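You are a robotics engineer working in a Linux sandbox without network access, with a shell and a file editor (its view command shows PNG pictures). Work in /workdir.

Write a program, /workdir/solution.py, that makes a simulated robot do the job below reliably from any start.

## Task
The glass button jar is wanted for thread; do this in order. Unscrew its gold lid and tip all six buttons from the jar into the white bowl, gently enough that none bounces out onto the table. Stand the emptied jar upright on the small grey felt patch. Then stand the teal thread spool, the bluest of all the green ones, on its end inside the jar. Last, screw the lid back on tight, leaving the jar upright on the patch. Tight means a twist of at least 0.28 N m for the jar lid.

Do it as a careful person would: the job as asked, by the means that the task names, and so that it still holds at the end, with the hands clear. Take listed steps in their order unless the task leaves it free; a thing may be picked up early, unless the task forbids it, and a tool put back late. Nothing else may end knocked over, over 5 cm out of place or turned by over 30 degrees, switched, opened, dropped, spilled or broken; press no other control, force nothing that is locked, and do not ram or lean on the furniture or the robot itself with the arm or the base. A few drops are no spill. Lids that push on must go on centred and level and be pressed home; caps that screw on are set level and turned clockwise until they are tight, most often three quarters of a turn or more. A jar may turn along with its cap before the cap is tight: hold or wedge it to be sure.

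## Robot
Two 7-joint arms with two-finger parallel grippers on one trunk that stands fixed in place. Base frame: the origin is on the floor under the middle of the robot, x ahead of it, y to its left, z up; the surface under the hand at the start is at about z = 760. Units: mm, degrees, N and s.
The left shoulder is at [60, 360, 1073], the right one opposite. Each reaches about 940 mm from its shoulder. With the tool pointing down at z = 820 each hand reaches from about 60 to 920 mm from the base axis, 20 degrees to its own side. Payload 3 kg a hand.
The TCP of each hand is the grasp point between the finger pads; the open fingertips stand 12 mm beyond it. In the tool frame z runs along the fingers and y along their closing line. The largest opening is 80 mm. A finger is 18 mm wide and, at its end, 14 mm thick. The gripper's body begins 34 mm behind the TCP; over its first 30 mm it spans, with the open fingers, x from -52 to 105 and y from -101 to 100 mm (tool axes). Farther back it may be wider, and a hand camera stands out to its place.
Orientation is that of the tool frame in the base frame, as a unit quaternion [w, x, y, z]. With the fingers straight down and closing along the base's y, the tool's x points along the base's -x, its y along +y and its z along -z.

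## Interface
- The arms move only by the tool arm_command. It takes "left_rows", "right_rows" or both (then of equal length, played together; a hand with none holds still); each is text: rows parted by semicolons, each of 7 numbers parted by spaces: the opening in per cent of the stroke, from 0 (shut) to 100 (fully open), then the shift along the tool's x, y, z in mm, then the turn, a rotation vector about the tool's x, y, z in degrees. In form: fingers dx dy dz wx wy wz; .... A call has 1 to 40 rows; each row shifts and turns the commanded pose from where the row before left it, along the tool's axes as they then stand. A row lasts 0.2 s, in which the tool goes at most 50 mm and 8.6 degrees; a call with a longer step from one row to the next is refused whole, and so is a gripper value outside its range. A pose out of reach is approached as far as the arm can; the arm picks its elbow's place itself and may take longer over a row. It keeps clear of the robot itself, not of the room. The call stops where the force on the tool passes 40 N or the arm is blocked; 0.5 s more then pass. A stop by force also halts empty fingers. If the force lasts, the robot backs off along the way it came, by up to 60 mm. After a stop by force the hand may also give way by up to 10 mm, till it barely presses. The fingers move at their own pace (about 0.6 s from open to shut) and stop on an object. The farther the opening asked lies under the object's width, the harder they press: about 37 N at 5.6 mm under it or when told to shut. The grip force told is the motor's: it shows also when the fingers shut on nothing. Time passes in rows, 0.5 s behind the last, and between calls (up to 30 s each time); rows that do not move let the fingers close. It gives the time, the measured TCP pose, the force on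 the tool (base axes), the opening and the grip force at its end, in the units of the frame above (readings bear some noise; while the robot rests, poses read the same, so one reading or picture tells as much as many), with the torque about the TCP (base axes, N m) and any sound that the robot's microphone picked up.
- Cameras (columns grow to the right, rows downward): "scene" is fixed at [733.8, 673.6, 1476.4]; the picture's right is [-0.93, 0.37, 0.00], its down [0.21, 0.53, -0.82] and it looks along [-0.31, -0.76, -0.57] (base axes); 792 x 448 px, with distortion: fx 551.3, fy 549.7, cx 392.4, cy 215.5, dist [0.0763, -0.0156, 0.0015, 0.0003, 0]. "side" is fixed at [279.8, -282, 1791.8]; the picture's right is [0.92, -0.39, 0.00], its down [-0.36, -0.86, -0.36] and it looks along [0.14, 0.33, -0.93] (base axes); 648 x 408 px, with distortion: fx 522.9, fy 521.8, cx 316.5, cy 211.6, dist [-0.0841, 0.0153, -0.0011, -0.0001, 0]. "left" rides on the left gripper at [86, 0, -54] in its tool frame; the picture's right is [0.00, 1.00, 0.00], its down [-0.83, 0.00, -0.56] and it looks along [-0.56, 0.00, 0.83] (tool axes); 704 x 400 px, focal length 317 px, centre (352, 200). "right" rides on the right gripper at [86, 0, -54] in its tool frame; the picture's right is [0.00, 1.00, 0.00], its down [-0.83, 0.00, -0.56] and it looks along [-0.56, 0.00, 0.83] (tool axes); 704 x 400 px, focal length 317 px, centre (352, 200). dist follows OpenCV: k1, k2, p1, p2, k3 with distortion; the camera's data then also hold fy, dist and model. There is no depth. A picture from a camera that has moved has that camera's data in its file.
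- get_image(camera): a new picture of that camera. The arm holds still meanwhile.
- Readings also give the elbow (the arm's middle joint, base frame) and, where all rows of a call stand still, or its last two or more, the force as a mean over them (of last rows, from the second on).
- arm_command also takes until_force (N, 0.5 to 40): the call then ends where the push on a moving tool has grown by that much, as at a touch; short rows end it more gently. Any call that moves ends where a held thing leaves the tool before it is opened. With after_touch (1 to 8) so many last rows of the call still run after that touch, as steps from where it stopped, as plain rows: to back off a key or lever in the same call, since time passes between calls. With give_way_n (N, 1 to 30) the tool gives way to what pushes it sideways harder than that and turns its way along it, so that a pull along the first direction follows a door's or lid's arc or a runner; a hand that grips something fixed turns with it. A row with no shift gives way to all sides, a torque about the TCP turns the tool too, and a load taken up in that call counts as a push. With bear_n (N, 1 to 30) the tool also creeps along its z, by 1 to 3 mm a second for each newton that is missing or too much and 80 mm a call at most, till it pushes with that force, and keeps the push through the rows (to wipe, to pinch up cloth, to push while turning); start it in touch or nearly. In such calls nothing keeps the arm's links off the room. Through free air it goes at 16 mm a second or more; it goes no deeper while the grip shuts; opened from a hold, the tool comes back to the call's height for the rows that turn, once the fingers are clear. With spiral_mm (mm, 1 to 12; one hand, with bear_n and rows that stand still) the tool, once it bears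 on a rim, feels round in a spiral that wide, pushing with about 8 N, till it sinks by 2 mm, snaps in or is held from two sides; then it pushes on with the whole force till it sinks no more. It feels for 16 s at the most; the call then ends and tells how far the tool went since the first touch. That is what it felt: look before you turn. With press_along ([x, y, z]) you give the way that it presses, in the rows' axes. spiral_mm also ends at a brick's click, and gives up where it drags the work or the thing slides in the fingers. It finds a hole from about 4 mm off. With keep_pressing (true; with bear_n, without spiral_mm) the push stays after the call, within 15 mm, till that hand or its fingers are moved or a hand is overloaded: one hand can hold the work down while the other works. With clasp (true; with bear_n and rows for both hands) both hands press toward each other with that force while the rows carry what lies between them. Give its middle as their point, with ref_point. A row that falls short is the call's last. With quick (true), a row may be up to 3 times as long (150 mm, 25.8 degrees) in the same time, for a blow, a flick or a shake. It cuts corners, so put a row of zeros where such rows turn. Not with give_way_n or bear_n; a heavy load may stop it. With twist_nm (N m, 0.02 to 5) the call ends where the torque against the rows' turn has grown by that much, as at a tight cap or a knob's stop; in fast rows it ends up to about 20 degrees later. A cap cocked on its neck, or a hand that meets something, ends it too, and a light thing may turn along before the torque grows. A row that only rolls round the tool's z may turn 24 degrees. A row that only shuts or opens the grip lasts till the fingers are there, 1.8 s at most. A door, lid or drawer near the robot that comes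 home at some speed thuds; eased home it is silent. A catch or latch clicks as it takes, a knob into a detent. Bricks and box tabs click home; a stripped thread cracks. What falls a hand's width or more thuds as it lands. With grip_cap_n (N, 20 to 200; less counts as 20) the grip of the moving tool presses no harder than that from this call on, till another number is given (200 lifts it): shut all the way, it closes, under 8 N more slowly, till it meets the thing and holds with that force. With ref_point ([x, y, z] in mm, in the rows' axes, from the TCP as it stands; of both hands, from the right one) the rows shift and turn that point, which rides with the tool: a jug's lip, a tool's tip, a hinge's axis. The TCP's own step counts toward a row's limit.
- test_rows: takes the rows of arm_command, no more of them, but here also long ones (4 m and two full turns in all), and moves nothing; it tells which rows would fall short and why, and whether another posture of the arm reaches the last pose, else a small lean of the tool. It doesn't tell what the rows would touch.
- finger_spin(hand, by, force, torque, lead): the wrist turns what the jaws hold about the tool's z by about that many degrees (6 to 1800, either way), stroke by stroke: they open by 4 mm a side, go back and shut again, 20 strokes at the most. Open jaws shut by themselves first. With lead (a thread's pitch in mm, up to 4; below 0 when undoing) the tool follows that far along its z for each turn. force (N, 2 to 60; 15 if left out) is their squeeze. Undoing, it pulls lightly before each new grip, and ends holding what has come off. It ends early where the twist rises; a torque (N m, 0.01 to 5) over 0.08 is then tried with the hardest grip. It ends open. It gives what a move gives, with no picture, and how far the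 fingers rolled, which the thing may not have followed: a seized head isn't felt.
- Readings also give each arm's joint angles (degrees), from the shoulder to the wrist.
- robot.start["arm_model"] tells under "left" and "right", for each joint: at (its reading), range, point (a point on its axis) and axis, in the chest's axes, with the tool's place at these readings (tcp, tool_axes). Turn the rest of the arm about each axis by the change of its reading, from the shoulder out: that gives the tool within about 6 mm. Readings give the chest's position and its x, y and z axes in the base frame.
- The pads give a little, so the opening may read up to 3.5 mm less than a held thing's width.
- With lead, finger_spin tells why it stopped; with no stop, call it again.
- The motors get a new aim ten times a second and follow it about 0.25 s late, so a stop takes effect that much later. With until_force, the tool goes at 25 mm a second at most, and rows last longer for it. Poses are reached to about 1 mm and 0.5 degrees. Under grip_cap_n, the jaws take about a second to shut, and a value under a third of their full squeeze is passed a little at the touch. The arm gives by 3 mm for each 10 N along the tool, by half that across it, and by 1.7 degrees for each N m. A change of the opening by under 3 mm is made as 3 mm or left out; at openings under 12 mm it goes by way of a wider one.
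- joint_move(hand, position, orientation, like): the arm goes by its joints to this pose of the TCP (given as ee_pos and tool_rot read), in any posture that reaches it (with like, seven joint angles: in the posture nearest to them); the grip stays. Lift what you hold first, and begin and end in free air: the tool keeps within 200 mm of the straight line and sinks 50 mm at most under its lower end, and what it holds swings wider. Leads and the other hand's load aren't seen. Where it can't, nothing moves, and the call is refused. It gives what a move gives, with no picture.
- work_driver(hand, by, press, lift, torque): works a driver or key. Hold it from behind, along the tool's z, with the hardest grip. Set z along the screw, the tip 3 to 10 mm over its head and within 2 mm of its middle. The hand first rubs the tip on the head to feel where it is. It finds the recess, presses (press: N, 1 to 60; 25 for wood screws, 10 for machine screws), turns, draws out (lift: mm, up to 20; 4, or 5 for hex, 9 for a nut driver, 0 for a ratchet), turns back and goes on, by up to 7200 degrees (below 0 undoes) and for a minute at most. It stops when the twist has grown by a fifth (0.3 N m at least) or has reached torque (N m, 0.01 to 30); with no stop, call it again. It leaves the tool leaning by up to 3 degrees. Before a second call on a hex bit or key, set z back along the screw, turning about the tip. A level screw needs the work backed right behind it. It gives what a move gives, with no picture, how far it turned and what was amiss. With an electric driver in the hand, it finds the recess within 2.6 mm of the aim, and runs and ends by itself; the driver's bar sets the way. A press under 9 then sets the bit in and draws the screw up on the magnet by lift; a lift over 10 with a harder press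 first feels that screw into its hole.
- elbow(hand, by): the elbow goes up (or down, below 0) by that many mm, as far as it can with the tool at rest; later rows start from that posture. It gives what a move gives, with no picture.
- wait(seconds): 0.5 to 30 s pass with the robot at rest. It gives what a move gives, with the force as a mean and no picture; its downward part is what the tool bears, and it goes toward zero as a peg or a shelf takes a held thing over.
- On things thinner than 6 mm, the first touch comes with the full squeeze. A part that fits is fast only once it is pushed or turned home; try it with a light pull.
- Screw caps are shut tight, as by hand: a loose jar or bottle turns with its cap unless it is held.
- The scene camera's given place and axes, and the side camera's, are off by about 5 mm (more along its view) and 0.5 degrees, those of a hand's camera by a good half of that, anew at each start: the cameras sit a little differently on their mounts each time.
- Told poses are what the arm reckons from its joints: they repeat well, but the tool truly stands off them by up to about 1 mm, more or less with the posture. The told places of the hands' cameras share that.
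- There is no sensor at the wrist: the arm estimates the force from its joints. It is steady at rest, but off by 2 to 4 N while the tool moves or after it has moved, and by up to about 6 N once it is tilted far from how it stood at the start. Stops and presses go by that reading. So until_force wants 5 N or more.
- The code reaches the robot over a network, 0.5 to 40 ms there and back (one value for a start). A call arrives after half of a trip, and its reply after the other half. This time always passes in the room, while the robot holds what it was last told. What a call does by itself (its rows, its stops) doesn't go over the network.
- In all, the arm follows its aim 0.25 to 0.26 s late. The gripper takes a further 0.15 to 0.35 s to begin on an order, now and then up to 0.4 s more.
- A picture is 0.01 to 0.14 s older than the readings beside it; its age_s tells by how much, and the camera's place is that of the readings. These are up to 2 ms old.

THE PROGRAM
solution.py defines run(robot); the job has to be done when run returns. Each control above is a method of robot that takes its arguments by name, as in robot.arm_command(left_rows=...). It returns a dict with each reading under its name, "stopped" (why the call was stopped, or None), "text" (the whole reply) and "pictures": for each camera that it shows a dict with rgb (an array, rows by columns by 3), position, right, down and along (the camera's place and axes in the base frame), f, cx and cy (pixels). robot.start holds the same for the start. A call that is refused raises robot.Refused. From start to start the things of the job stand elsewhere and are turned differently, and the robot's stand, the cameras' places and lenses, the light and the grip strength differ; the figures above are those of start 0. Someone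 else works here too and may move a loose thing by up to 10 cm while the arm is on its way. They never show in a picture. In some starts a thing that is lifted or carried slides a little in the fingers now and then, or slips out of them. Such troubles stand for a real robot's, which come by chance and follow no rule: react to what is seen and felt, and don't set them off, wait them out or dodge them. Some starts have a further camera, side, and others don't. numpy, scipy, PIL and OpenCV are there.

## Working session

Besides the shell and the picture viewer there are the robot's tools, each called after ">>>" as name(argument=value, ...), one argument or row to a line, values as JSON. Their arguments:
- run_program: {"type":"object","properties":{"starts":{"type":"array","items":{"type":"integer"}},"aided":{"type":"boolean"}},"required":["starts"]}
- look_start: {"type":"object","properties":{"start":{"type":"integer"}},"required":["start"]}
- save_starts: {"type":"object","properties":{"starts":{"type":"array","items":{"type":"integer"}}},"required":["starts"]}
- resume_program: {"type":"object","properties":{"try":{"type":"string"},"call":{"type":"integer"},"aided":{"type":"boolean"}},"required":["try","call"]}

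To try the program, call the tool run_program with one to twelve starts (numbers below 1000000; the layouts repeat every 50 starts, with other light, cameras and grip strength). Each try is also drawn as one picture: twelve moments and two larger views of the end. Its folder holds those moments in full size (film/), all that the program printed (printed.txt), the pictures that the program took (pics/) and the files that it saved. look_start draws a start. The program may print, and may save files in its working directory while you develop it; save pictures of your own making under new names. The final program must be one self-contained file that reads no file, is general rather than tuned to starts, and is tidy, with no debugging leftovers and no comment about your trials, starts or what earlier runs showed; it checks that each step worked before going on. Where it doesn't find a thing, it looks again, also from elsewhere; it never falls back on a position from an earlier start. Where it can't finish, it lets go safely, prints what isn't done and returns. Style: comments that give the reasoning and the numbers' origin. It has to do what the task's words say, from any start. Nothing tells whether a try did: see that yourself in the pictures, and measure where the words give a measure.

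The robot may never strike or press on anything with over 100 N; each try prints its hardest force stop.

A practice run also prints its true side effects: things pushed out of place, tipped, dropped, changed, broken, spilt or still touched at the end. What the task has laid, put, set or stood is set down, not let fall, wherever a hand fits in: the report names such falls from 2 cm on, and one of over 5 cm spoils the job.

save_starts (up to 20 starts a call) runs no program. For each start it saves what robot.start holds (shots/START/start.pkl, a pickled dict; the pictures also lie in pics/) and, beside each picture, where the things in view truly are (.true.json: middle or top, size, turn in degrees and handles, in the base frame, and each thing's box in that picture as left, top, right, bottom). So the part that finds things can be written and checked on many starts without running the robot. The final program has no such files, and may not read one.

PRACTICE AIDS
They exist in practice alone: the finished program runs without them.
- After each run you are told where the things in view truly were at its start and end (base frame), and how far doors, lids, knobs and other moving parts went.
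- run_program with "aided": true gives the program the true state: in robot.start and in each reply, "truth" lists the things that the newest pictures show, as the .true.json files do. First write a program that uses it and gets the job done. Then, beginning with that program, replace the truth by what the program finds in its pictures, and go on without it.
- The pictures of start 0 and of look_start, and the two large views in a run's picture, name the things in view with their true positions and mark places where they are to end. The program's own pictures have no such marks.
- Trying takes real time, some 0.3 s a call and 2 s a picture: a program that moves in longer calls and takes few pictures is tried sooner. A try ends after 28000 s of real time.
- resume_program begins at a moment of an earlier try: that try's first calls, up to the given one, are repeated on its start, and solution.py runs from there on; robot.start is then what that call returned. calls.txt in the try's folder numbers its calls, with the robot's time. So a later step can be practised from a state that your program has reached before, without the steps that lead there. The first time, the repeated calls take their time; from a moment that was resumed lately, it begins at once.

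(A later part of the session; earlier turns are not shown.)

```bash
cd /workdir && sed -n 1640,2060p solution.py
```

```text
        # A stretched arm swerves by 15 mm if it sets off briskly, and would brush the jar.
        shift = (first - holder.pose)[:3, 3]
        holder.go(*(moved(holder.pose, s * s * shift) for s in np.linspace(0, 1, 30)[1:]), last, step=15)

    def see_jar_in_hand(self):
        """A carried jar may have slid or swung in the fingers; the ring on its neck shows that."""
        holder = self.holder
        shot = holder.shoot()
        T = find_held_ring(shot, holder.pose, holder.pose @ holder.held)
        if not holder.loaded:
            raise Trouble("the jar slipped out")
        if T is not None:
            holder.held = np.linalg.inv(holder.pose) @ T
            holder.load = carried(holder.held, JAR_BALLS)
        return shot

    def jar_is_firm(self):
        """Whether the pads are on the straight glass, which ends 66 mm up, and reach as far as its axis.

        Anywhere else their squeeze drives the jar further out of them.
        """
        tcp = np.linalg.inv(self.holder.held)[:3, 3]
        return tcp[2] < 64 and apart(tcp, (0, 0)) < 12.5

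    def lift_jar(self):
        """Lift the held jar clear of the table, and make sure that it has come along."""
        holder = self.holder
        self.hold = None
        holder.shift(22 * Z, step=8)
        self.see_jar_in_hand()
        if not self.jar_is_firm():
            self.stand_here(holder)
            raise Trouble("the jar slid in the fingers")

    def workplaces(self, near, strokes=()):
        """Free places where both hands can work on the jar, the easy ones near the given one first."""
        jar = self.world.things.pop("jar", None)
        between = at_height(self.left.arm.shoulder + self.right.arm.shoulder, TABLE) / 2 + 330 * X
        spots = self.free_spots((at_height(near, TABLE) + between) / 2, JAR_R + 40, 10)
        spots = [p for p in spots if apart(p, near) > 50]
        costs = [(hold.cost + apart(p, near) / 100, p) for p in spots for hold in self.holds(p, strokes)[:1]]
        if jar:
            self.world.things["jar"] = jar
        return [p for _, p in sorted(costs, key=lambda c: c[0])[:3]]

    def shift_jar(self, places):
        """Move the jar with the worker, by its lid or neck, where the holder cannot do it."""
        worker = self.worker
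        top = self.jar + (LID_TOP if self.capped else JAR_H + 0.5) * Z
        holds = [top_hold(top, h, lean) for h in range(-180, 180, 30) for lean in (25, 10)]
        paths = [[moved(T, 80 * Z), T] for T in holds]
        # Best is a hold from which the arm gets on to the first of the places as it is.
        paths += [[above, T, spun(moved(T, p - self.jar), p, a)]
                  for p in places[:1] for a in (-60, 0, 60) for above, T in paths]
        worker.fingers(80)
        T = paths[worker.reach(paths, skip=("jar",), bias=[20 * (len(path) < 3) for path in paths])][1]
        was, seen = self.jar, self.jar_in(worker.shoot(), self.jar, 60)
        if seen is None or apart(seen[:3, 3], was) > 15:
            raise Trouble("the jar is no longer where it was")
        self.set_jar(seen[:3, 3])
        T = moved(T, self.jar - was)
        worker.go(moved(T, 30 * Z))
        self.descend(worker, T)
        self.take(worker, "jar", pose(self.jar), JAR_BALLS, 2 * LID_R if self.capped else 48)
        if places and apart(places[0], self.jar) < 45:   # so short a way needs only to clear the felt's edge
            worker.shift(7 * Z, step=3)
            self.set_down(worker, upright(worker.held, worker.pose[:3, :3], places[0]))
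        else:
            worker.shift(22 * Z, step=8)
            if not self.carry_jar(worker, places):
                raise Trouble("the jar cannot be carried there")
        worker.shift(70 * Z)

    # ---- step 1: the lid comes off

    def lid_hand_over(self, hold):
        """Bring the worker over the jar, at the angle where its strokes begin.

        Gives the hold, with its strokes cut short if the robot finds no room for their last part.
        """
        work, (start, end) = partial(lid_work, self.jar + LID_TOP * Z, hold.heading), hold.ends
        self.worker.reach([work(start, end)], skip=("jar",), other_q=hold.postures[-1], paired=True)
        for length in range(abs(end - start), 30, -15):
            ends = start, start + length * (1 if end > start else -1)
            if self.worker.can_follow(work(*ends)[1:]):
                return hold._replace(ends=ends)
        raise Trouble("the arm has no room to turn the lid here")

    def grip_lid(self, top):
        """Shut the worker's fingers on the lid of the held jar, and give its top's place as they feel it.

        Off centre, the two arms bend toward each other by just as much as they miss.
        """
        hands = (self.worker, self.holder)
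        before = [hand.read("ee_pos") for hand in hands]
        self.take(self.worker, "lid", pose(top), LID_BALLS, 2 * LID_R)
        own, other = (hand.read("ee_pos") - p for hand, p in zip(hands, before))
        closing = unit(at_height(self.worker.pose[:3, 1], 0))
        return top + closing * np.clip((own - other) @ closing, -4, 4)

    def open_jar(self):
        worker, holder = self.worker, self.holder
        holds = self.plan_hold(OPENING)
        self.tight = False
        if not self.capped:   # the lid came off in an earlier attempt
            return self.see_lid()
        self.rest(worker)
        self.hold_jar(holds)
        holding = holder.aim
        worker.fingers(80)
        self.hold = self.lid_hand_over(self.hold)
        heading, (start, end) = self.hold.heading, self.hold.ends
        seen = self.jar_in(worker.shoot(), self.jar, 20)
        if seen is None or not self.capped:
            raise Trouble("the lid was lost from sight")
        top = (at_height(seen[:3, 3], self.jar[2]) + self.jar) / 2 + LID_TOP * Z   # both cameras count alike
        first = stroke(top, heading, start, end)[0]
        worker.go(moved(first, 30 * Z))
        self.descend(worker, first, 3)
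        rise = PITCH * (end - start) / 360
        for turned in range(end - start, 900, end - start):
            top = self.grip_lid(top)
            poses = stroke(top, heading, start, end, rise)
            if worker.follow(poses[1:], twist=5):
                raise Trouble("the lid would not turn")
            # The thread is a little over three quarters of a turn long: from there on, try a light pull.
            top = top + rise * (turned < 360) * Z
            if turned > 340:
                if not worker.feel(moved(poses[-1], 14 * Z), step=1.5, force=7):
                    break
                worker.follow(poses[-1:], step=2)
                holder.follow([holding])   # the stop has left it where the pull took it
            worker.fingers(70)
            worker.go(*stroke(top, heading, end, start), twist=8)
        else:
            raise Trouble("the lid does not come off")
        self.capped, self.lid = False, top
        worker.go(moved(worker.pose, 20 * Z), moved(worker.pose, 30 * Z + 45 * toward(heading)), step=15)
        self.put_aside(worker, self.lid_spots())

    def lid_spots(self):
        """Free places for the lid, the handy ones first.

        It should not lie in the way of the hand that will hold the jar on the felt, and the other
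        hand should reach it with ease.
        """
        felt = self.felt[:3, 3]
        spots = self.free_spots((felt + self.worker.pose[:3, 3]) / 2, 72, 20)
        for hold in self.holds(felt, CLOSING)[:1]:
            corridor = np.linspace(felt, felt - 260 * toward(hold.heading), 10)
            picks = [[top_hold(p + LID_H * Z, h)] for p in spots for h in range(0, 360, 60)]
            parked = hold.holder.arm.postures(hold.holder.rest_pose)[0]
            easy = {i // 6 for cost, i, _ in hold.holder.other.rank(picks, other_q=parked) if cost < 6}
            order = sorted(range(len(spots)), key=lambda i: (i not in easy, apart(corridor, spots[i]).min() < 150))
            spots = [spots[i] for i in order]
        return spots

    def put_aside(self, hand, spots):
        """Lay the lid or the spool on one of these spots, the first ones by preference."""
        R, held = hand.pose[:3, :3], hand.held
        if hand.cargo == "lid":
            level, height = swing(R @ held[:3, 2], Z) @ R, LID_H
        else:   # the spool lies stable on its side, so it is put down that way
            R = min((tool(0, lean) for lean in range(-60, 61, 5)), key=lambda R: abs(R[2] @ held[:3, 2]))
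            level, height = swing(R @ held[:3, 2], unit(at_height(R @ held[:3, 2], 0))) @ R, SPOOL_R + 0.5
        goals = [spun(pose(p + height * Z - level @ held[:3, 3], level), p, a)
                 for p in spots for a in range(0, 360, 30)]
        paths = [[moved(T, 45 * Z), moved(T, 6 * Z)] for T in goals]
        bias = np.arange(len(paths)) // 12 * 0.3
        if hand.cargo == "spool":   # it is to lie so that its end is easy to take next
            ends = [spool_hold(*(T @ held)[:3, [3, 2]].T) for T in goals]
            costs = {i: cost for cost, i, _ in hand.rank([[backed(T, 75), T] for T in ends], load=NO_LOAD)}
            bias += [costs.get(i, 30) for i in range(len(goals))]
        self.set_down(hand, goals[hand.reach(paths, bias=bias)])
        hand.shift(80 * Z)

    # ---- step 2: the buttons go into the bowl

    def pour(self):
        holder = self.holder
        if holder.cargo != "jar":
            self.see_bowl()
            holds = self.plan_hold(())
            self.rest(self.worker)
            self.hold_jar(holds)
        self.rest(self.worker)
        self.lift_jar()
        doubt = True
        for _ in range(4):
            way, carry = self.plan_pour()
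            holder.go(*carry, step=18, twist=5)
            if self.tip(way, doubt):
                return
            was = self.bowl
            self.see_bowl()
            self.rest(self.worker)
            doubt = apart(self.bowl, was) > 10   # if it is where it was, the holder just can't see it
        raise Trouble("the bowl does not stay in its place")

    def tip(self, way, doubt):
        """Tip the jar out and right it again. Tells whether that was done.

        Up to 90 degrees the buttons stay in, and the holder's camera checks the bowl past the jar.
        From there it goes at 7 degrees a second, so that they start to slide on a slight slope.
        """
        holder, poses = self.holder, []
        try:
            for stage, end, twist in ((0, 6, 5), (6, 9, 5), (9, 17, 1.5)):
                shot = self.see_jar_in_hand()
                holder.hide_load(shot)
                bowl, _ = find_bowl(shot, self.bowl, 15, least=0.3)
                if bowl is not None:
                    self.set_bowl(bowl[:3, 3])
                poses = pouring(self.bowl, *way, holder.held)
                if not self.jar_is_firm():
                    raise Trouble("the jar slid in the fingers")
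                if bowl is None and doubt:
                    return False
                holder.go(*poses[stage + 1:end + 1], step=3 * twist, twist=twist)
            holder.go(*poses[:-5:-1], *poses[-3:], twist=5)   # rocking back and forth frees a jam in the neck
        finally:
            # However far it got, it goes back the way it came, unless the jar has slid and not been seen since.
            if holder.loaded and (holder.holds(2 * JAR_R) or not self.jar_is_firm()):
                tilt = angle_between((holder.pose @ holder.held)[:3, 2], Z)
                holder.go(*poses[:round(tilt / 10)][::-1], step=20, twist=7)
        self.see_jar_in_hand()
        return True

    def plan_pour(self):
        """The handiest direction and roll for tipping, and the way to where the tipping begins."""
        holder = self.holder
        ways = [(h, roll) for h in range(-180, 180, 20) for roll in (-75, -50, -25, 0, 25, 50, 75)]
        tips = [pouring(self.bowl, *way, holder.held) for way in ways]
        # The gripper keeps the mouth 3 cm higher in some rolls than in others; a short fall is gentler.
        falls = [np.mean([(T @ holder.held @ (0, 0, JAR_H, 1))[2] for T in tip[10:15]]) - TABLE for tip in tips]
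        ways, costs, paths = zip(*[(way, cost + fall / 10, path + tip[1:]) for way, tip, fall in zip(ways, tips, falls)
                                   for cost, path in self.level_paths(holder, tip[:1])])
        clear = []
        for cost, i, postures in holder.rank(paths, True, costs, skip=("bowl",)):
            # Jar and arm must keep off the bowl on their way there; only when tipped may the jar dip in.
            carry = len(densify([holder.pose, *paths[i][:4]], 45, 12))
            cost += holder.strain(postures[None, 1:carry])[0] / 2
            # The way shifts with each look at the bowl. An elbow bent by 60 degrees has 3 cm of reach to spare.
            cost += 8 * closeness(np.degrees(postures[:, 3].min()) - 25, 35)
            if np.isfinite(cost + holder.strain(postures[None, carry:], load=NO_LOAD)[0]):
                clear.append((cost, i))
        for _, i in sorted(clear):
            if holder.can_follow(paths[i]):
                return ways[i], paths[i][:4]
        raise Trouble("no way to pour from this hold")

    # ---- step 3: the jar stands on the felt

    def felt_places(self):
        """The felt's middle, or a place along it if only that lets both hands work there later."""
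        middle, along = self.felt[:3, 3], self.felt[:3, 0]
        places = (middle, middle + 14 * along, middle - 14 * along)   # the jar has 19 mm to spare that way
        return next(([p] for p in places if self.holds(p, CLOSING)), [middle])

    def check_empty(self):
        """Look straight down into the jar on the felt, and tip it again if a button stayed in."""
        for again in range(3):
            if again:
                self.pour()
            self.jar_to_felt()
            if not buttons_in(self.worker.look(self.jar + LID_TOP * Z, 150, (0,)), self.jar):
                break
        else:
            self.flaws.append("something still showed in the jar after it was tipped three times")
        self.check_bowl()

    def check_bowl(self):
        """Buttons should show in the bowl and none beside it. A spill can't be undone, only told."""
        for _ in range(2):
            self.see_bowl()
            self.shot.shown[self.shot.cover(JAR_SHAPE + self.jar)] = 0
            spots = dark_spots(self.shot, self.bowl, 160)
            outside = [p for p in spots if apart(p, self.bowl) > BOWL_R + 15 and apart(p, self.lid) > LID_R + 25
                       and not self.on_felt(p, -15) and self.world.bare[cell_of(p)] > 30]
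            if len(outside) > 40:   # one button covers about 70 points of the grid
                self.see_lid()      # it may be the lid, if someone has moved that
            elif (apart(spots, self.bowl) < BOWL_R).sum() >= 40:
                return
            else:
                self.blind["bowl"].append(self.shot.place)   # a lamp's glare can pale them, so look from elsewhere
        self.flaws.append("not all buttons seem to lie in the bowl")

    def jar_to_felt(self):
        holder = self.holder
        for inset in (29, 29, 29, 26, 20):   # its foot has a radius of 29 mm; at last, most of it has to do
            self.see_felt()
            if holder.cargo != "jar":
                self.see_jar()
                if self.on_felt(self.jar, inset):
                    return
                self.shift_jar([self.felt[:3, 3]] if self.capped else self.felt_places())
                continue
            self.rest(self.worker)
            if not (self.carry_jar(holder, self.felt_places())
                    or self.carry_jar(holder, self.workplaces(self.felt[:3, 3]))
                    or self.carry_jar(holder, self.free_spots(holder.pose[:3, 3], JAR_R + 20))):
                raise Trouble("nowhere to stand the jar")
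            self.release_jar()
            self.rest(holder)
        raise Trouble("the jar is not on the felt")

    # ---- step 4: the spool stands in the jar

    def spool_grips(self):
        """Holds on the spool as it lies or stands: (tool pose, spool pose, fit for the jar).

        A hold fit for the jar is on the end that will be the top. The spool's z points to that end.
        """
        centre, axis = self.spool[:3, 3], self.spool[:3, 2]
        if abs(axis[2]) > 0.5:
            return [(pads_at(centre + (SPOOL_L / 2 - 3) * Z, tool(h, 30)), pose(centre), True)
                    for h in range(0, 360, 30)]
        taken, grips = obstacles_round(self.shot, self.spool) - centre, []
        end = SPOOL_L / 2 - 1
        for top in (axis, -axis):
            lengthwise, across = taken @ top, taken @ np.cross(Z, top)
            for at, lean in ((end, 30), (end, 36), (0, 0), (0, 15), (0, 30), (10, 33), (8, 38), (8, 42)):
                # A slanting finger covers this much; it is 14 mm thick and stands off by 3.5.
                if ((lengthwise > at - 15) & (lengthwise < at + 11 + lean / 3) & (abs(across) < 37.5)).sum() < 6:
                    grips.append((spool_hold(centre, top, at, lean), pose(centre, swing(Z, top)), at == end))
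        return grips

    def roll_spool(self):
        """Roll the spool away from its neighbours under the shut fingertips, to make room."""
        worker, centre, axis = self.worker, self.spool[:3, 3], self.spool[:3, 2]
        taken, across = obstacles_round(self.shot, self.spool) - centre, np.cross(Z, axis)
        beside = taken[abs(taken @ axis) < SPOOL_L / 2] @ across
        gaps = [np.sort(np.append(side * beside[side * beside > 0], [90] * 4))[3] for side in (1, -1)]
        out = across if gaps[0] > gaps[1] else -across
        # The spool goes half as far as the fingertips, and 24 mm is all that their width allows.
        distance = min(24, 42 - min(gaps), abs(gaps[0] - gaps[1]) / 2)
        if distance < 3:
            raise Trouble("there is no room round the spool")
        paths = []
        for R in [tool(heading_of(top), lean) for top in (axis, -axis) for lean in (10, -10, -20, -30, -36, -42)]:
            tip = min(PAD_CORNERS @ R.T, key=lambda corner: corner[2])
            T = pose(centre + SPOOL_R * Z - distance / 2 * out - tip, R)
            end = moved(T, 2 * distance * out)
            paths.append([backed(T, 60), moved(T, 5 * Z), T, end, moved(backed(end, 45), 20 * Z)])
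        worker.fingers(0)
        path = paths[worker.reach(paths, skip=("spool",))]
        shift = self.spool_shift()
        worker.go(moved(path[1], shift), step=15)
        if not worker.feel(moved(path[2], shift - 6 * Z), step=1, force=5):
            raise Trouble("the fingertips missed the spool")
        # 1.8 mm into the arm's give are about 6 N: enough for the pads to drive it.
        press = moved(worker.pose, -1.8 * Z)
        worker.follow([press, moved(press, 2 * distance * out), moved(press, 2 * distance * out + 5 * Z)], step=4)
        worker.go(moved(backed(worker.pose, 45), 20 * Z))
        self.set_spool(moved(self.spool, distance * out))

    def spool_shift(self):
        """A last look from the hand's present pose: how far the spool is from where it was taken to be."""
        shot = self.worker.shoot()
        teal = tealness(shot, self.divide - 0.1)   # the hand shades it
        T, share = fit_outline([(shot, teal)], SPOOL_SHAPE, self.spool, ON_TABLE, 8)
        if share < 0.4 or apart(T[:3, 3], self.spool[:3, 3]) > 8:
            raise Trouble("the spool is no longer where it was")
        shift = T[:3, 3] - self.spool[:3, 3]
        self.set_spool(T)
        return shift

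    def pick_spool(self):
        """Pick the spool up, and tell whether the hold is fit for the jar."""
        worker = self.worker
        for _ in range(4):
            self.see_spool()
            grips = self.spool_grips()
            paths = [[backed(T, 55), T] for T, _, _ in grips]
            if worker.rank(paths, skip=("spool",)):
                break
            self.roll_spool()
        worker.fingers(42)
        # Leaning by over 33 degrees, the box on the hand may come to rest on other spools.
        bias = [10 * (not fit) + max(0, angle_between(T[:3, 2], -Z) - 33) / 2
                + sum(6 * closeness(angle_between(T[:3, 2], z), 40) for z in self.missed) for T, _, fit in grips]
        T, spool, fit = grips[worker.reach(paths, skip=("spool",), bias=bias)]
        self.missed.append(T[:3, 2])
        shift = self.spool_shift()
        worker.go(moved(backed(T, 35), shift))
        self.descend(worker, moved(T, shift), 6)
        self.take(worker, "spool", moved(spool, shift), SPOOL_BALLS, 2 * SPOOL_R)
        self.missed.clear()
        worker.go(moved(worker.pose, 12 * Z), moved(backed(worker.pose, 45), 25 * Z), step=12)
        self.see_spool_in_hand(worker.shoot())
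        return fit

    def see_spool_in_hand(self, *shots):
        worker = self.worker
        # In the hand's shadow it looks less blue by up to 0.15.
        T, share = fit_outline([(shot, tealness(shot, self.divide - 0.15)) for shot in shots], SPOOL_SHAPE,
                               worker.pose @ worker.held, (4, 4, 4, 6, 6, 6), 8)
        if share < 0.3 or not worker.holds(2 * SPOOL_R):
            raise Trouble("the spool slipped")
        worker.held = np.linalg.inv(worker.pose) @ T
        worker.load = carried(worker.held, SPOOL_BALLS)

    def over_mouth(self, R, clearance):
        """Tool pose with the held spool upright over the jar, its lower end so far above the rim."""
        return upright(self.worker.held, R, self.jar + (JAR_H + clearance + STUB + SPOOL_L / 2) * Z)

    def into_mouth(self, R):
        """The same, lowered until the pads are just above the rim: they don't fit through it."""
        T = self.over_mouth(R, 0)
        lowest = (PAD_CORNERS @ T[:3, :3].T + T[:3, 3])[:, 2].min()
        return moved(T, (self.jar[2] + JAR_H + 1.5 - lowest) * Z)

    def line_up(self, R):
        """Bring the held spool upright over the middle of the mouth, where it has 2.5 mm of play.

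        A camera judges well only across its view. So the holder looks on from the side, and
        the ring, which both see, ties the two pictures together.
        """
        worker, holder = self.worker, self.holder
        ahead = heading_of(R[:, 2])
        sides = [(ahead + side * angle, slant) for side in (1, -1) for angle in (90, 110, 130) for slant in (60, 70)]
```

```bash
cd /workdir && sed -n 2060,2452p solution.py
```

```text
        sides = [(ahead + side * angle, slant) for side in (1, -1) for angle in (90, 110, 130) for slant in (60, 70)]
        try:
            holder.reach([[holder.view(self.jar + (JAR_H + 10) * Z, 240, h + flip, -slant if flip else slant)]
                         for h, slant in sides for flip in (0, 180)])
        except Trouble:
            pass   # one view has to do; the way down is felt for in any case
        for _ in range(5):
            shots = [worker.shoot(), holder.shoot()]
            shots[1].hide_gripper(worker.pose, worker.read("opening"), 3)
            rings = [find_ring(shot, self.jar[2], self.jar, 30, (5, 5, 2, 0.01, 0.01, 0.01)) for shot in shots]
            if rings[0] is None:
                raise Trouble("the jar is no longer where it was")
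            self.set_jar(rings[0][:3, 3])
            if rings[1] is None:
                shots.pop()
            else:
                shots[1].frame = moved(shots[1].frame, (rings[0] - rings[1])[:3, 3])
            self.see_spool_in_hand(*shots)
            T = self.over_mouth(R, 8)
            if np.linalg.norm(T[:3, 3] - worker.pose[:3, 3]) < 0.8:
                break
            worker.go(T, step=8)

    def insert_spool(self):
        worker = self.worker
        for _ in range(4):
            if self.pick_spool():
                break
            self.put_aside(worker, self.free_spots((self.jar + self.spool[:3, 3]) / 2, 72))
        else:
            raise Trouble("no hold on the spool's end")
        turns = [tool(h, 60) for h in range(0, 360, 20)]
        R = turns[worker.reach([[self.over_mouth(R, 35), self.into_mouth(R)] for R in turns], skip=("jar",))]
        # The camera is under the hand now. 15 mm over the rim it still clears the jar, wherever
        # that may be, and sees the spool and the ring in one picture.
        for _ in range(3):
            worker.go(self.over_mouth(R, 15), step=10)
            self.line_up(R)
            if self.attempt("lowering the spool", lambda: self.descend(worker, self.into_mouth(R), 4)):
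                break
        else:
            raise Trouble("the spool does not go through the mouth")
        worker.fingers(55)
        worker.go(moved(worker.pose, 25 * Z), moved(backed(worker.pose, 50), 60 * Z))
        self.spool = pose(self.jar)
        self.rest(self.holder)

    def rock_jar(self):
        """Stand a leaning spool up. With the jar on its side the spool comes to lie along the glass,
        and it stays there while the jar is slowly stood up again."""
        holder = self.holder
        holds = self.plan_hold(())
        self.rest(self.worker)
        self.hold_jar(holds)
        self.lift_jar()
        inward = unit(at_height(holder.arm.shoulder - self.jar, 0))   # a stretched arm has to draw in first
        paths = [[holder.pose] + laying_over(moved(holder.pose @ holder.held, shift), h, holder.held)
                 for h in range(0, 360, 30) for shift in (0 * Z, 120 * inward + 50 * Z)]
        ranked = holder.rank(paths, from_here=True, bias=[(path[-1][2, 3] - TABLE) / 30 for path in paths])
        path = next((paths[i] for _, i, _ in ranked if holder.can_follow(paths[i])), None)
        if path is None:
            raise Trouble("no room to rock the jar")
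        holder.go(*path, step=10, twist=4)
        holder.go(*path[::-1], step=6, twist=2.5)
        self.see_jar_in_hand()
        self.stand_here(holder)
        self.release_jar()
        self.rest(holder)

    def spool_to_jar(self):
        self.rest(self.holder)
        self.jar_to_felt()
        if self.spool_in_jar() is None:
            self.insert_spool()
        self.keep_spool_upright()

    def keep_spool_upright(self):
        for _ in range(3):
            lean = self.spool_in_jar()
            if lean is None:
                raise Trouble("the spool is not in the jar")
            if lean < 2.5:
                self.jolted = False
                return
            self.rock_jar()
        raise Trouble("the spool leans in the jar")

    def spool_in_jar(self):
        self.see_jar()
        return spool_lean(self.worker.look(self.jar + JAR_H * Z, 200, (0,)), self.jar)

    # ---- step 5: the lid goes back on

    def pick_lid(self):
        worker = self.worker
        self.see_lid()
        worker.fingers(80)
        holds = [top_hold(self.lid, h) for h in range(0, 360, 30)]
        T = holds[worker.reach([[moved(T, 80 * Z), moved(T, 3 * Z)] for T in holds], skip=("lid",))]
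        was, shot = self.lid, worker.shoot()
        seen = find_lid(shot, was[2], was, 40, slack=(5, 5, 1, 0.01, 0.01, 0.01))
        if seen is None or apart(seen[:3, 3], was) > 15:
            raise Trouble("the lid is no longer where it was")
        self.set_lid(seen[:3, 3])
        worker.go(moved(T, self.lid - was + 25 * Z))
        self.descend(worker, moved(T, self.lid - was), 3)
        self.take(worker, "lid", pose(self.lid), LID_BALLS, 2 * LID_R)
        worker.shift(60 * Z, step=12)
        if open_side_up(shot, seen[:3, 3]):
            self.pass_lid()
            raise Trouble("the lid lay open side up and had to be turned over")

    def pass_lid(self):
        """Turn the held lid over: the other hand takes it from the far face and becomes the worker."""
        giver, taker = self.worker, self.holder
        middle = (giver.arm.shoulder + taker.arm.shoulder) / 2 + 400 * X
        across = swing(Z, unit(taker.arm.shoulder - giver.arm.shoulder))
        over = pose(-LID_H * Z, turn(X, 180))
        closing = heading_of((giver.held @ over)[1, :3])   # the two pairs of fingers are to cross
        holds = [top_hold(np.zeros(3), closing + flip, 0) for flip in (0, 180)]
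        lids = [pose(middle, turn(Z, yaw) @ across @ turn(Z, roll))
                for yaw in (-25, 0, 25) for roll in range(0, 360, 30)]
        gives = [[lid @ np.linalg.inv(giver.held @ over)] for lid in lids]
        takes = [[[lid @ moved(T, 100 * Z), lid @ T] for T in holds] for lid in lids]
        costs = {i: cost + more for cost, i, way in giver.rank(gives)
                 for more, _, _ in taker.rank(takes[i], other_q=way[-1], paired=True)[:1]}
        i = giver.reach(gives, bias=[costs.get(i, 100) for i in range(len(lids))])
        taker.fingers(80)
        T = takes[i][taker.reach(takes[i], paired=True)][-1]
        taker.go(backed(T, 25))
        self.descend(taker, T, 3)
        self.take(taker, "lid", lids[i], LID_BALLS, 2 * LID_R)
        giver.fingers(80)
        self.worker, self.holder = taker, giver
        giver.shift(90 * T[:3, 2], step=15)
        self.rest(giver)

    def seat_lid(self):
        """Set the held lid level on the neck, by the holder's camera, and give its top's place."""
        worker, holder = self.worker, self.holder
        self.see_jar_in_hand()
        neck = (holder.pose @ holder.held)[:3] @ (0, 0, RING_H, 1)
        top = at_height(neck, self.jar[2] + LID_TOP + 3)   # the lid rests 3 mm above where it is tight
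        R = worker.pose[:3, :3]
        # 20 mm higher its skirt, 12 mm deep, clears the rim even if the lid has swung in the fingers.
        worker.go(upright(worker.held, R, top + 40 * Z))
        worker.go(upright(worker.held, R, top + 20 * Z), step=8)
        for _ in range(4):
            shot = holder.shoot()
            shot.hide_gripper(worker.pose, worker.read("opening"), 2)
            T, share = fit_outline([(shot, goldness(shot))], LID_SHAPE, worker.pose @ worker.held,
                                   (3, 3, 3, 5, 5, 5), 6)
            if share < 0.4 or not worker.holds(2 * LID_R):
                raise Trouble("the lid slipped")
            worker.held = np.linalg.inv(worker.pose) @ T
            if apart(T[:3, 3], top) < 0.7 and angle_between(T[:3, 2], Z) < 1.5:
                break
            worker.go(upright(worker.held, R, top + 16 * Z), step=8)
        touched = worker.feel(upright(worker.held, R, top - 5 * Z), step=1, force=5)
        if touched and (worker.pose @ worker.held)[2, 3] > top[2] + 3:   # it has only 1.5 mm of play on the rim
            worker.follow([worker.pose], bear_n=6, spiral_mm=3, press_along=(-worker.pose[2, :3]).tolist())
            worker.aim = worker.pose
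        rest = (worker.pose @ worker.held)[:3, 3]
        if not touched or rest[2] > top[2] + 3:
            worker.shift(25 * Z, step=5)
            raise Trouble("the lid does not sit on the neck")
        return rest

    def close_jar(self):
        self.rest(self.holder)
        self.see_jar()
        if not self.capped:
            self.keep_spool_upright()
        holds = self.plan_hold(CLOSING)
        worker, holder = self.worker, self.holder
        self.rest(holder)
        if not self.capped:   # otherwise it is on from an earlier attempt
            self.pick_lid()
        self.lid_hand_over(holds[0])
        before = worker.shoot()
        self.hold_jar(holds)
        if not self.capped and spool_stirred(before, worker.shoot(), self.jar) > 30:
            raise Trouble("the spool moved as the jar was taken")
        self.hold = self.lid_hand_over(self.hold)
        if self.capped:
            top = self.jar + (LID_TOP + 1.5) * Z
            worker.fingers(80)
            worker.go(moved(stroke(top, self.hold.heading, *self.hold.ends)[0], 30 * Z))
        else:
            top = self.seat_lid()
            worker.fingers(70)
            self.capped = True
        twist = self.screw_down(top)
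        worker.fingers(80)
        worker.go(moved(worker.pose, 35 * Z), moved(worker.pose, 80 * Z + 25 * toward(self.hold.heading)))
        shot = holder.shoot()
        T, share = fit_outline([(shot, goldness(shot))], CAPPED_SHAPE, pose(self.jar + LID_TOP * Z), ANY_WAY, 6)
        self.release_jar()
        # A cocked lid feels tight too, but it slants and stands high.
        if share > 0.5 and (angle_between(T[:3, 2], Z) > 6 or T[2, 3] > self.jar[2] + LID_TOP + 2.5):
            self.open_jar()
            raise Trouble("the lid sat crooked")
        if twist < 1.5 * TIGHT:
            raise Trouble("the lid is not tight")
        print(f"The lid is tightened to about {twist:.2f} N m.")
        self.tight = True
        self.let_go()

    def screw_down(self, top):
        """Turn the lid clockwise until it is tight, and give the greatest twist that was felt.

        The hands feel the twist with opposite signs; their mean is good to about 0.1 N m. It grows
        by 0.02 N m a degree, and from 0.7 on the fingers slip, so the aim is 0.6.
        """
        worker, holder = self.worker, self.holder
        heading, (start, end) = self.hold.heading, self.hold.ends
        lowest, best, unloaded = self.jar[2] + LID_TOP, 0.0, []

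        def reading():
            return (worker.read("moment")[2] - holder.read("moment")[2]) / 2

        for _ in range(720 // (start - end)):
            worker.go(top_hold(top, heading + 180 + start), twist=8, step=8)
            top = self.grip_lid(top)
            unloaded.append(reading())
            sink = max(PITCH * (end - start) / 360, lowest - top[2])
            worker.follow(stroke(top, heading, start, end, sink)[1:], twist=5, twist_nm=0.3)
            angle, beyond = (heading_of(worker.aim[:3, 1]) - 90 - heading) % 360 - 180, 0
            # From the first resistance on, go by small steps and read the twist after each.
            while True:
                twist = reading() - np.median(unloaded)
                best = max(best, twist)
                tight = best > 0.6 or beyond > 14
                if tight or angle < end + 1:
                    break
                step = min(np.interp(twist, (0.1, 0.2, 0.5), (8, 4, 1.5)), angle - end)
                angle -= step
                beyond += step * (best > 1.5 * TIGHT)
                worker.follow([top_hold(top + sink * Z, heading + 180 + angle)])
            top = top + sink * Z
            worker.fingers(70)
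            worker.go(*stroke(top, heading, angle, start), twist=8)   # from here it can also rise as it came
            if tight:
                break
        return best

    def leave_jar(self):
        """See that the closed jar stands on the felt. The lid hides the spool, so after a slip it comes off again."""
        if self.jolted and self.capped:
            self.open_jar()
            self.let_go()
        if not self.tight:
            self.close_jar()
        self.jar_to_felt()

    # ---- when something goes wrong

    def free_worker(self):
        worker = self.worker
        if worker.loaded:
            if worker.cargo == "jar":
                self.stand_here(worker)
            elif worker.cargo == "spool" or not self.on_neck():
                worker.shift(40 * Z, step=10)
                self.put_aside(worker, self.free_spots(worker.pose[:3, 3], 72))
        if worker.cargo:
            worker.fingers(80)
        if worker.pose[2, 3] < TABLE + 170:
            worker.shift(70 * Z)

    def on_neck(self):
        """Whether the lid in the worker's fingers is down on the jar."""
        top = (self.worker.pose @ self.worker.held)[:3, 3]
        return apart(top, self.jar) < 10 and top[2] < self.jar[2] + LID_TOP + 8

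    def free_holder(self):
        holder = self.holder
        lifted = holder.loaded and self.hold is None
        if lifted:
            if not holder.holds(2 * JAR_R):   # it has slid on to its shoulder, 66 to 82 mm up, or to its neck
                height = np.interp(holder.read("opening"), (47, 59), (90, 70))
                holder.held = holder.held @ pose((np.linalg.inv(holder.held)[2, 3] - height) * Z)
            self.see_jar_in_hand()
            landed = (holder.pose @ holder.held)[2, 3] < TABLE + 5
            if landed or not self.carry_jar(holder, self.free_spots(holder.pose[:3, 3], JAR_R + 20)):
                self.stand_here(holder)
        if lifted or holder.pose[2, 3] < TABLE + 100:
            self.release_jar()
        elif holder.cargo:   # the lost jar may lie just under the fingers
            holder.cargo, holder.load = None, NO_LOAD
            holder.shift(60 * Z)
            holder.fingers(80)

    def see_fallen_jar(self):
        """Pose of the open jar however it lies, looked for first where it was lost."""
        for place in (self.jar, *SEARCH[:3]):
            target, shots = at_height(place, TABLE + JAR_R), []
            for _ in range(4):
                shots.append(self.worker.look(target, 290, (25, -25), avoid=[shot.place for shot in shots]))
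            jar = find_fallen(shots, target, 160)
            if jar is not None:
                self.set_jar(jar[:3] @ (0, 0, JAR_H / 2, 1))
                return jar
        raise Trouble("the jar was not found")

    def right_jar(self):
        """If the jar has fallen over, take it from above and turn it upright.

        Mouth down in the bowl, the holder's usual grip would put its camera into the table. The jar
        is then only laid on the table, for the next call to stand it up.
        """
        self.astray = False   # if it isn't found this way, the step's own search has the next turn
        jar = self.see_fallen_jar()
        tilt = angle_between(jar[:3, 2], Z)
        if tilt < 10:
            return
        self.astray = True
        self.rest(self.worker)
        steep, skip = tilt > 108, ("jar", "bowl")
        paths = picking_up(jar, self.free_spots(self.jar, 85, 3) if steep else None)
        holder = min(self.right, self.left, key=lambda hand: (hand.rank(paths, skip=skip) + [(np.inf,)])[0][0])
        self.holder, self.worker, self.hold = holder, holder.other, None
        holder.fingers(80)
        holder.reach([[moved(path[0], 60 * Z), *path] for path in paths], skip=skip)
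        path = next(filter(holder.can_follow, (paths[i] for _, i, _ in holder.rank(paths, True, skip=skip))), None)
        if path is None:
            raise Trouble("no room to turn the jar over")
        holder.go(path[0], backed(path[1], 45), step=15)
        self.descend(holder, path[1], 5)
        self.take(holder, "jar", jar, JAR_BALLS, 2 * JAR_R)
        holder.go(path[2], step=3)   # slowly, as buttons may still run out into the bowl
        holder.go(*path[3:], step=10, twist=4)
        if steep:
            self.set_down(holder, moved(path[-1], -13 * Z))
            holder.go(moved(holder.pose, 5 * Z), moved(backed(holder.pose, 50), 60 * Z), step=5)

    def stand_here(self, hand):
        below = at_height((hand.pose @ hand.held)[:3, 3], TABLE + FELT_H)
        if apart(below, self.bowl) < BOWL_R + 20:   # drawn in a little, the arm has more ways to go on
            hand.shift(30 * Z + 40 * unit(at_height(hand.arm.shoulder - below, 0)), step=10)
            raise Trouble("the bowl is under the jar")
        self.set_down(hand, upright(hand.held, hand.pose[:3, :3], below))

    def let_go(self):
        """Put down whatever is still held and bring both hands clear."""
        lost = [hand for hand in (self.left, self.right) if hand.cargo == "jar" and not hand.loaded]
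        for hand in lost:
            self.jolted = self.astray = True
            self.set_jar((hand.pose @ hand.held)[:3] @ (0, 0, JAR_H / 2, 1))
        # A hand that could not put its load down stays where it is: at rest it would tip the jar.
        acts = [self.free_worker, self.free_holder,
                *(lambda hand=hand: hand.loaded or self.rest(hand) for hand in (self.worker, self.holder))]
        for _ in range(4):   # one arm may have been in the other's way
            if all([self.attempt("letting go", act) for act in acts]):
                break
        self.worker, self.holder = self.left, self.right

    def attempt(self, name, step):
        try:
            step()
            return True
        # The last three are how a fit fails on a picture that shows nothing of use.
        except (Trouble, self.worker.robot.Refused, ValueError, IndexError, cv2.error) as trouble:
            print(f"While {name}: {trouble}")
            return False

    def persist(self, name, step):
        """Try a step until it works, each time anew with empty hands. Tells whether it did."""
        for _ in range(8):
            if self.attempt(name, step):
                return True
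            self.let_go()
            for _ in range(5):
                if self.astray and not (self.capped or self.left.cargo or self.right.cargo):
                    self.attempt("standing the jar up again", self.right_jar)
                    self.let_go()
            if self.left.cargo or self.right.cargo:
                break
        return False


def run(robot):
    job = Job(robot)
    steps = [("finding the things", job.survey), ("unscrewing the lid", job.open_jar),
             ("tipping the buttons into the bowl", job.pour), ("standing the emptied jar on the felt", job.check_empty),
             ("standing the spool in the jar", job.spool_to_jar), ("screwing the lid on", job.close_jar),
             ("leaving the jar on the felt", job.leave_jar)]
    for number, (name, step) in enumerate(steps):
        if not job.persist(name, step):
            print("Not done:", ", ".join(name for name, _ in steps[number:]))
            return
    job.let_go()
    print("Finished, but " + " and ".join(job.flaws) if job.flaws else "Done.")
```

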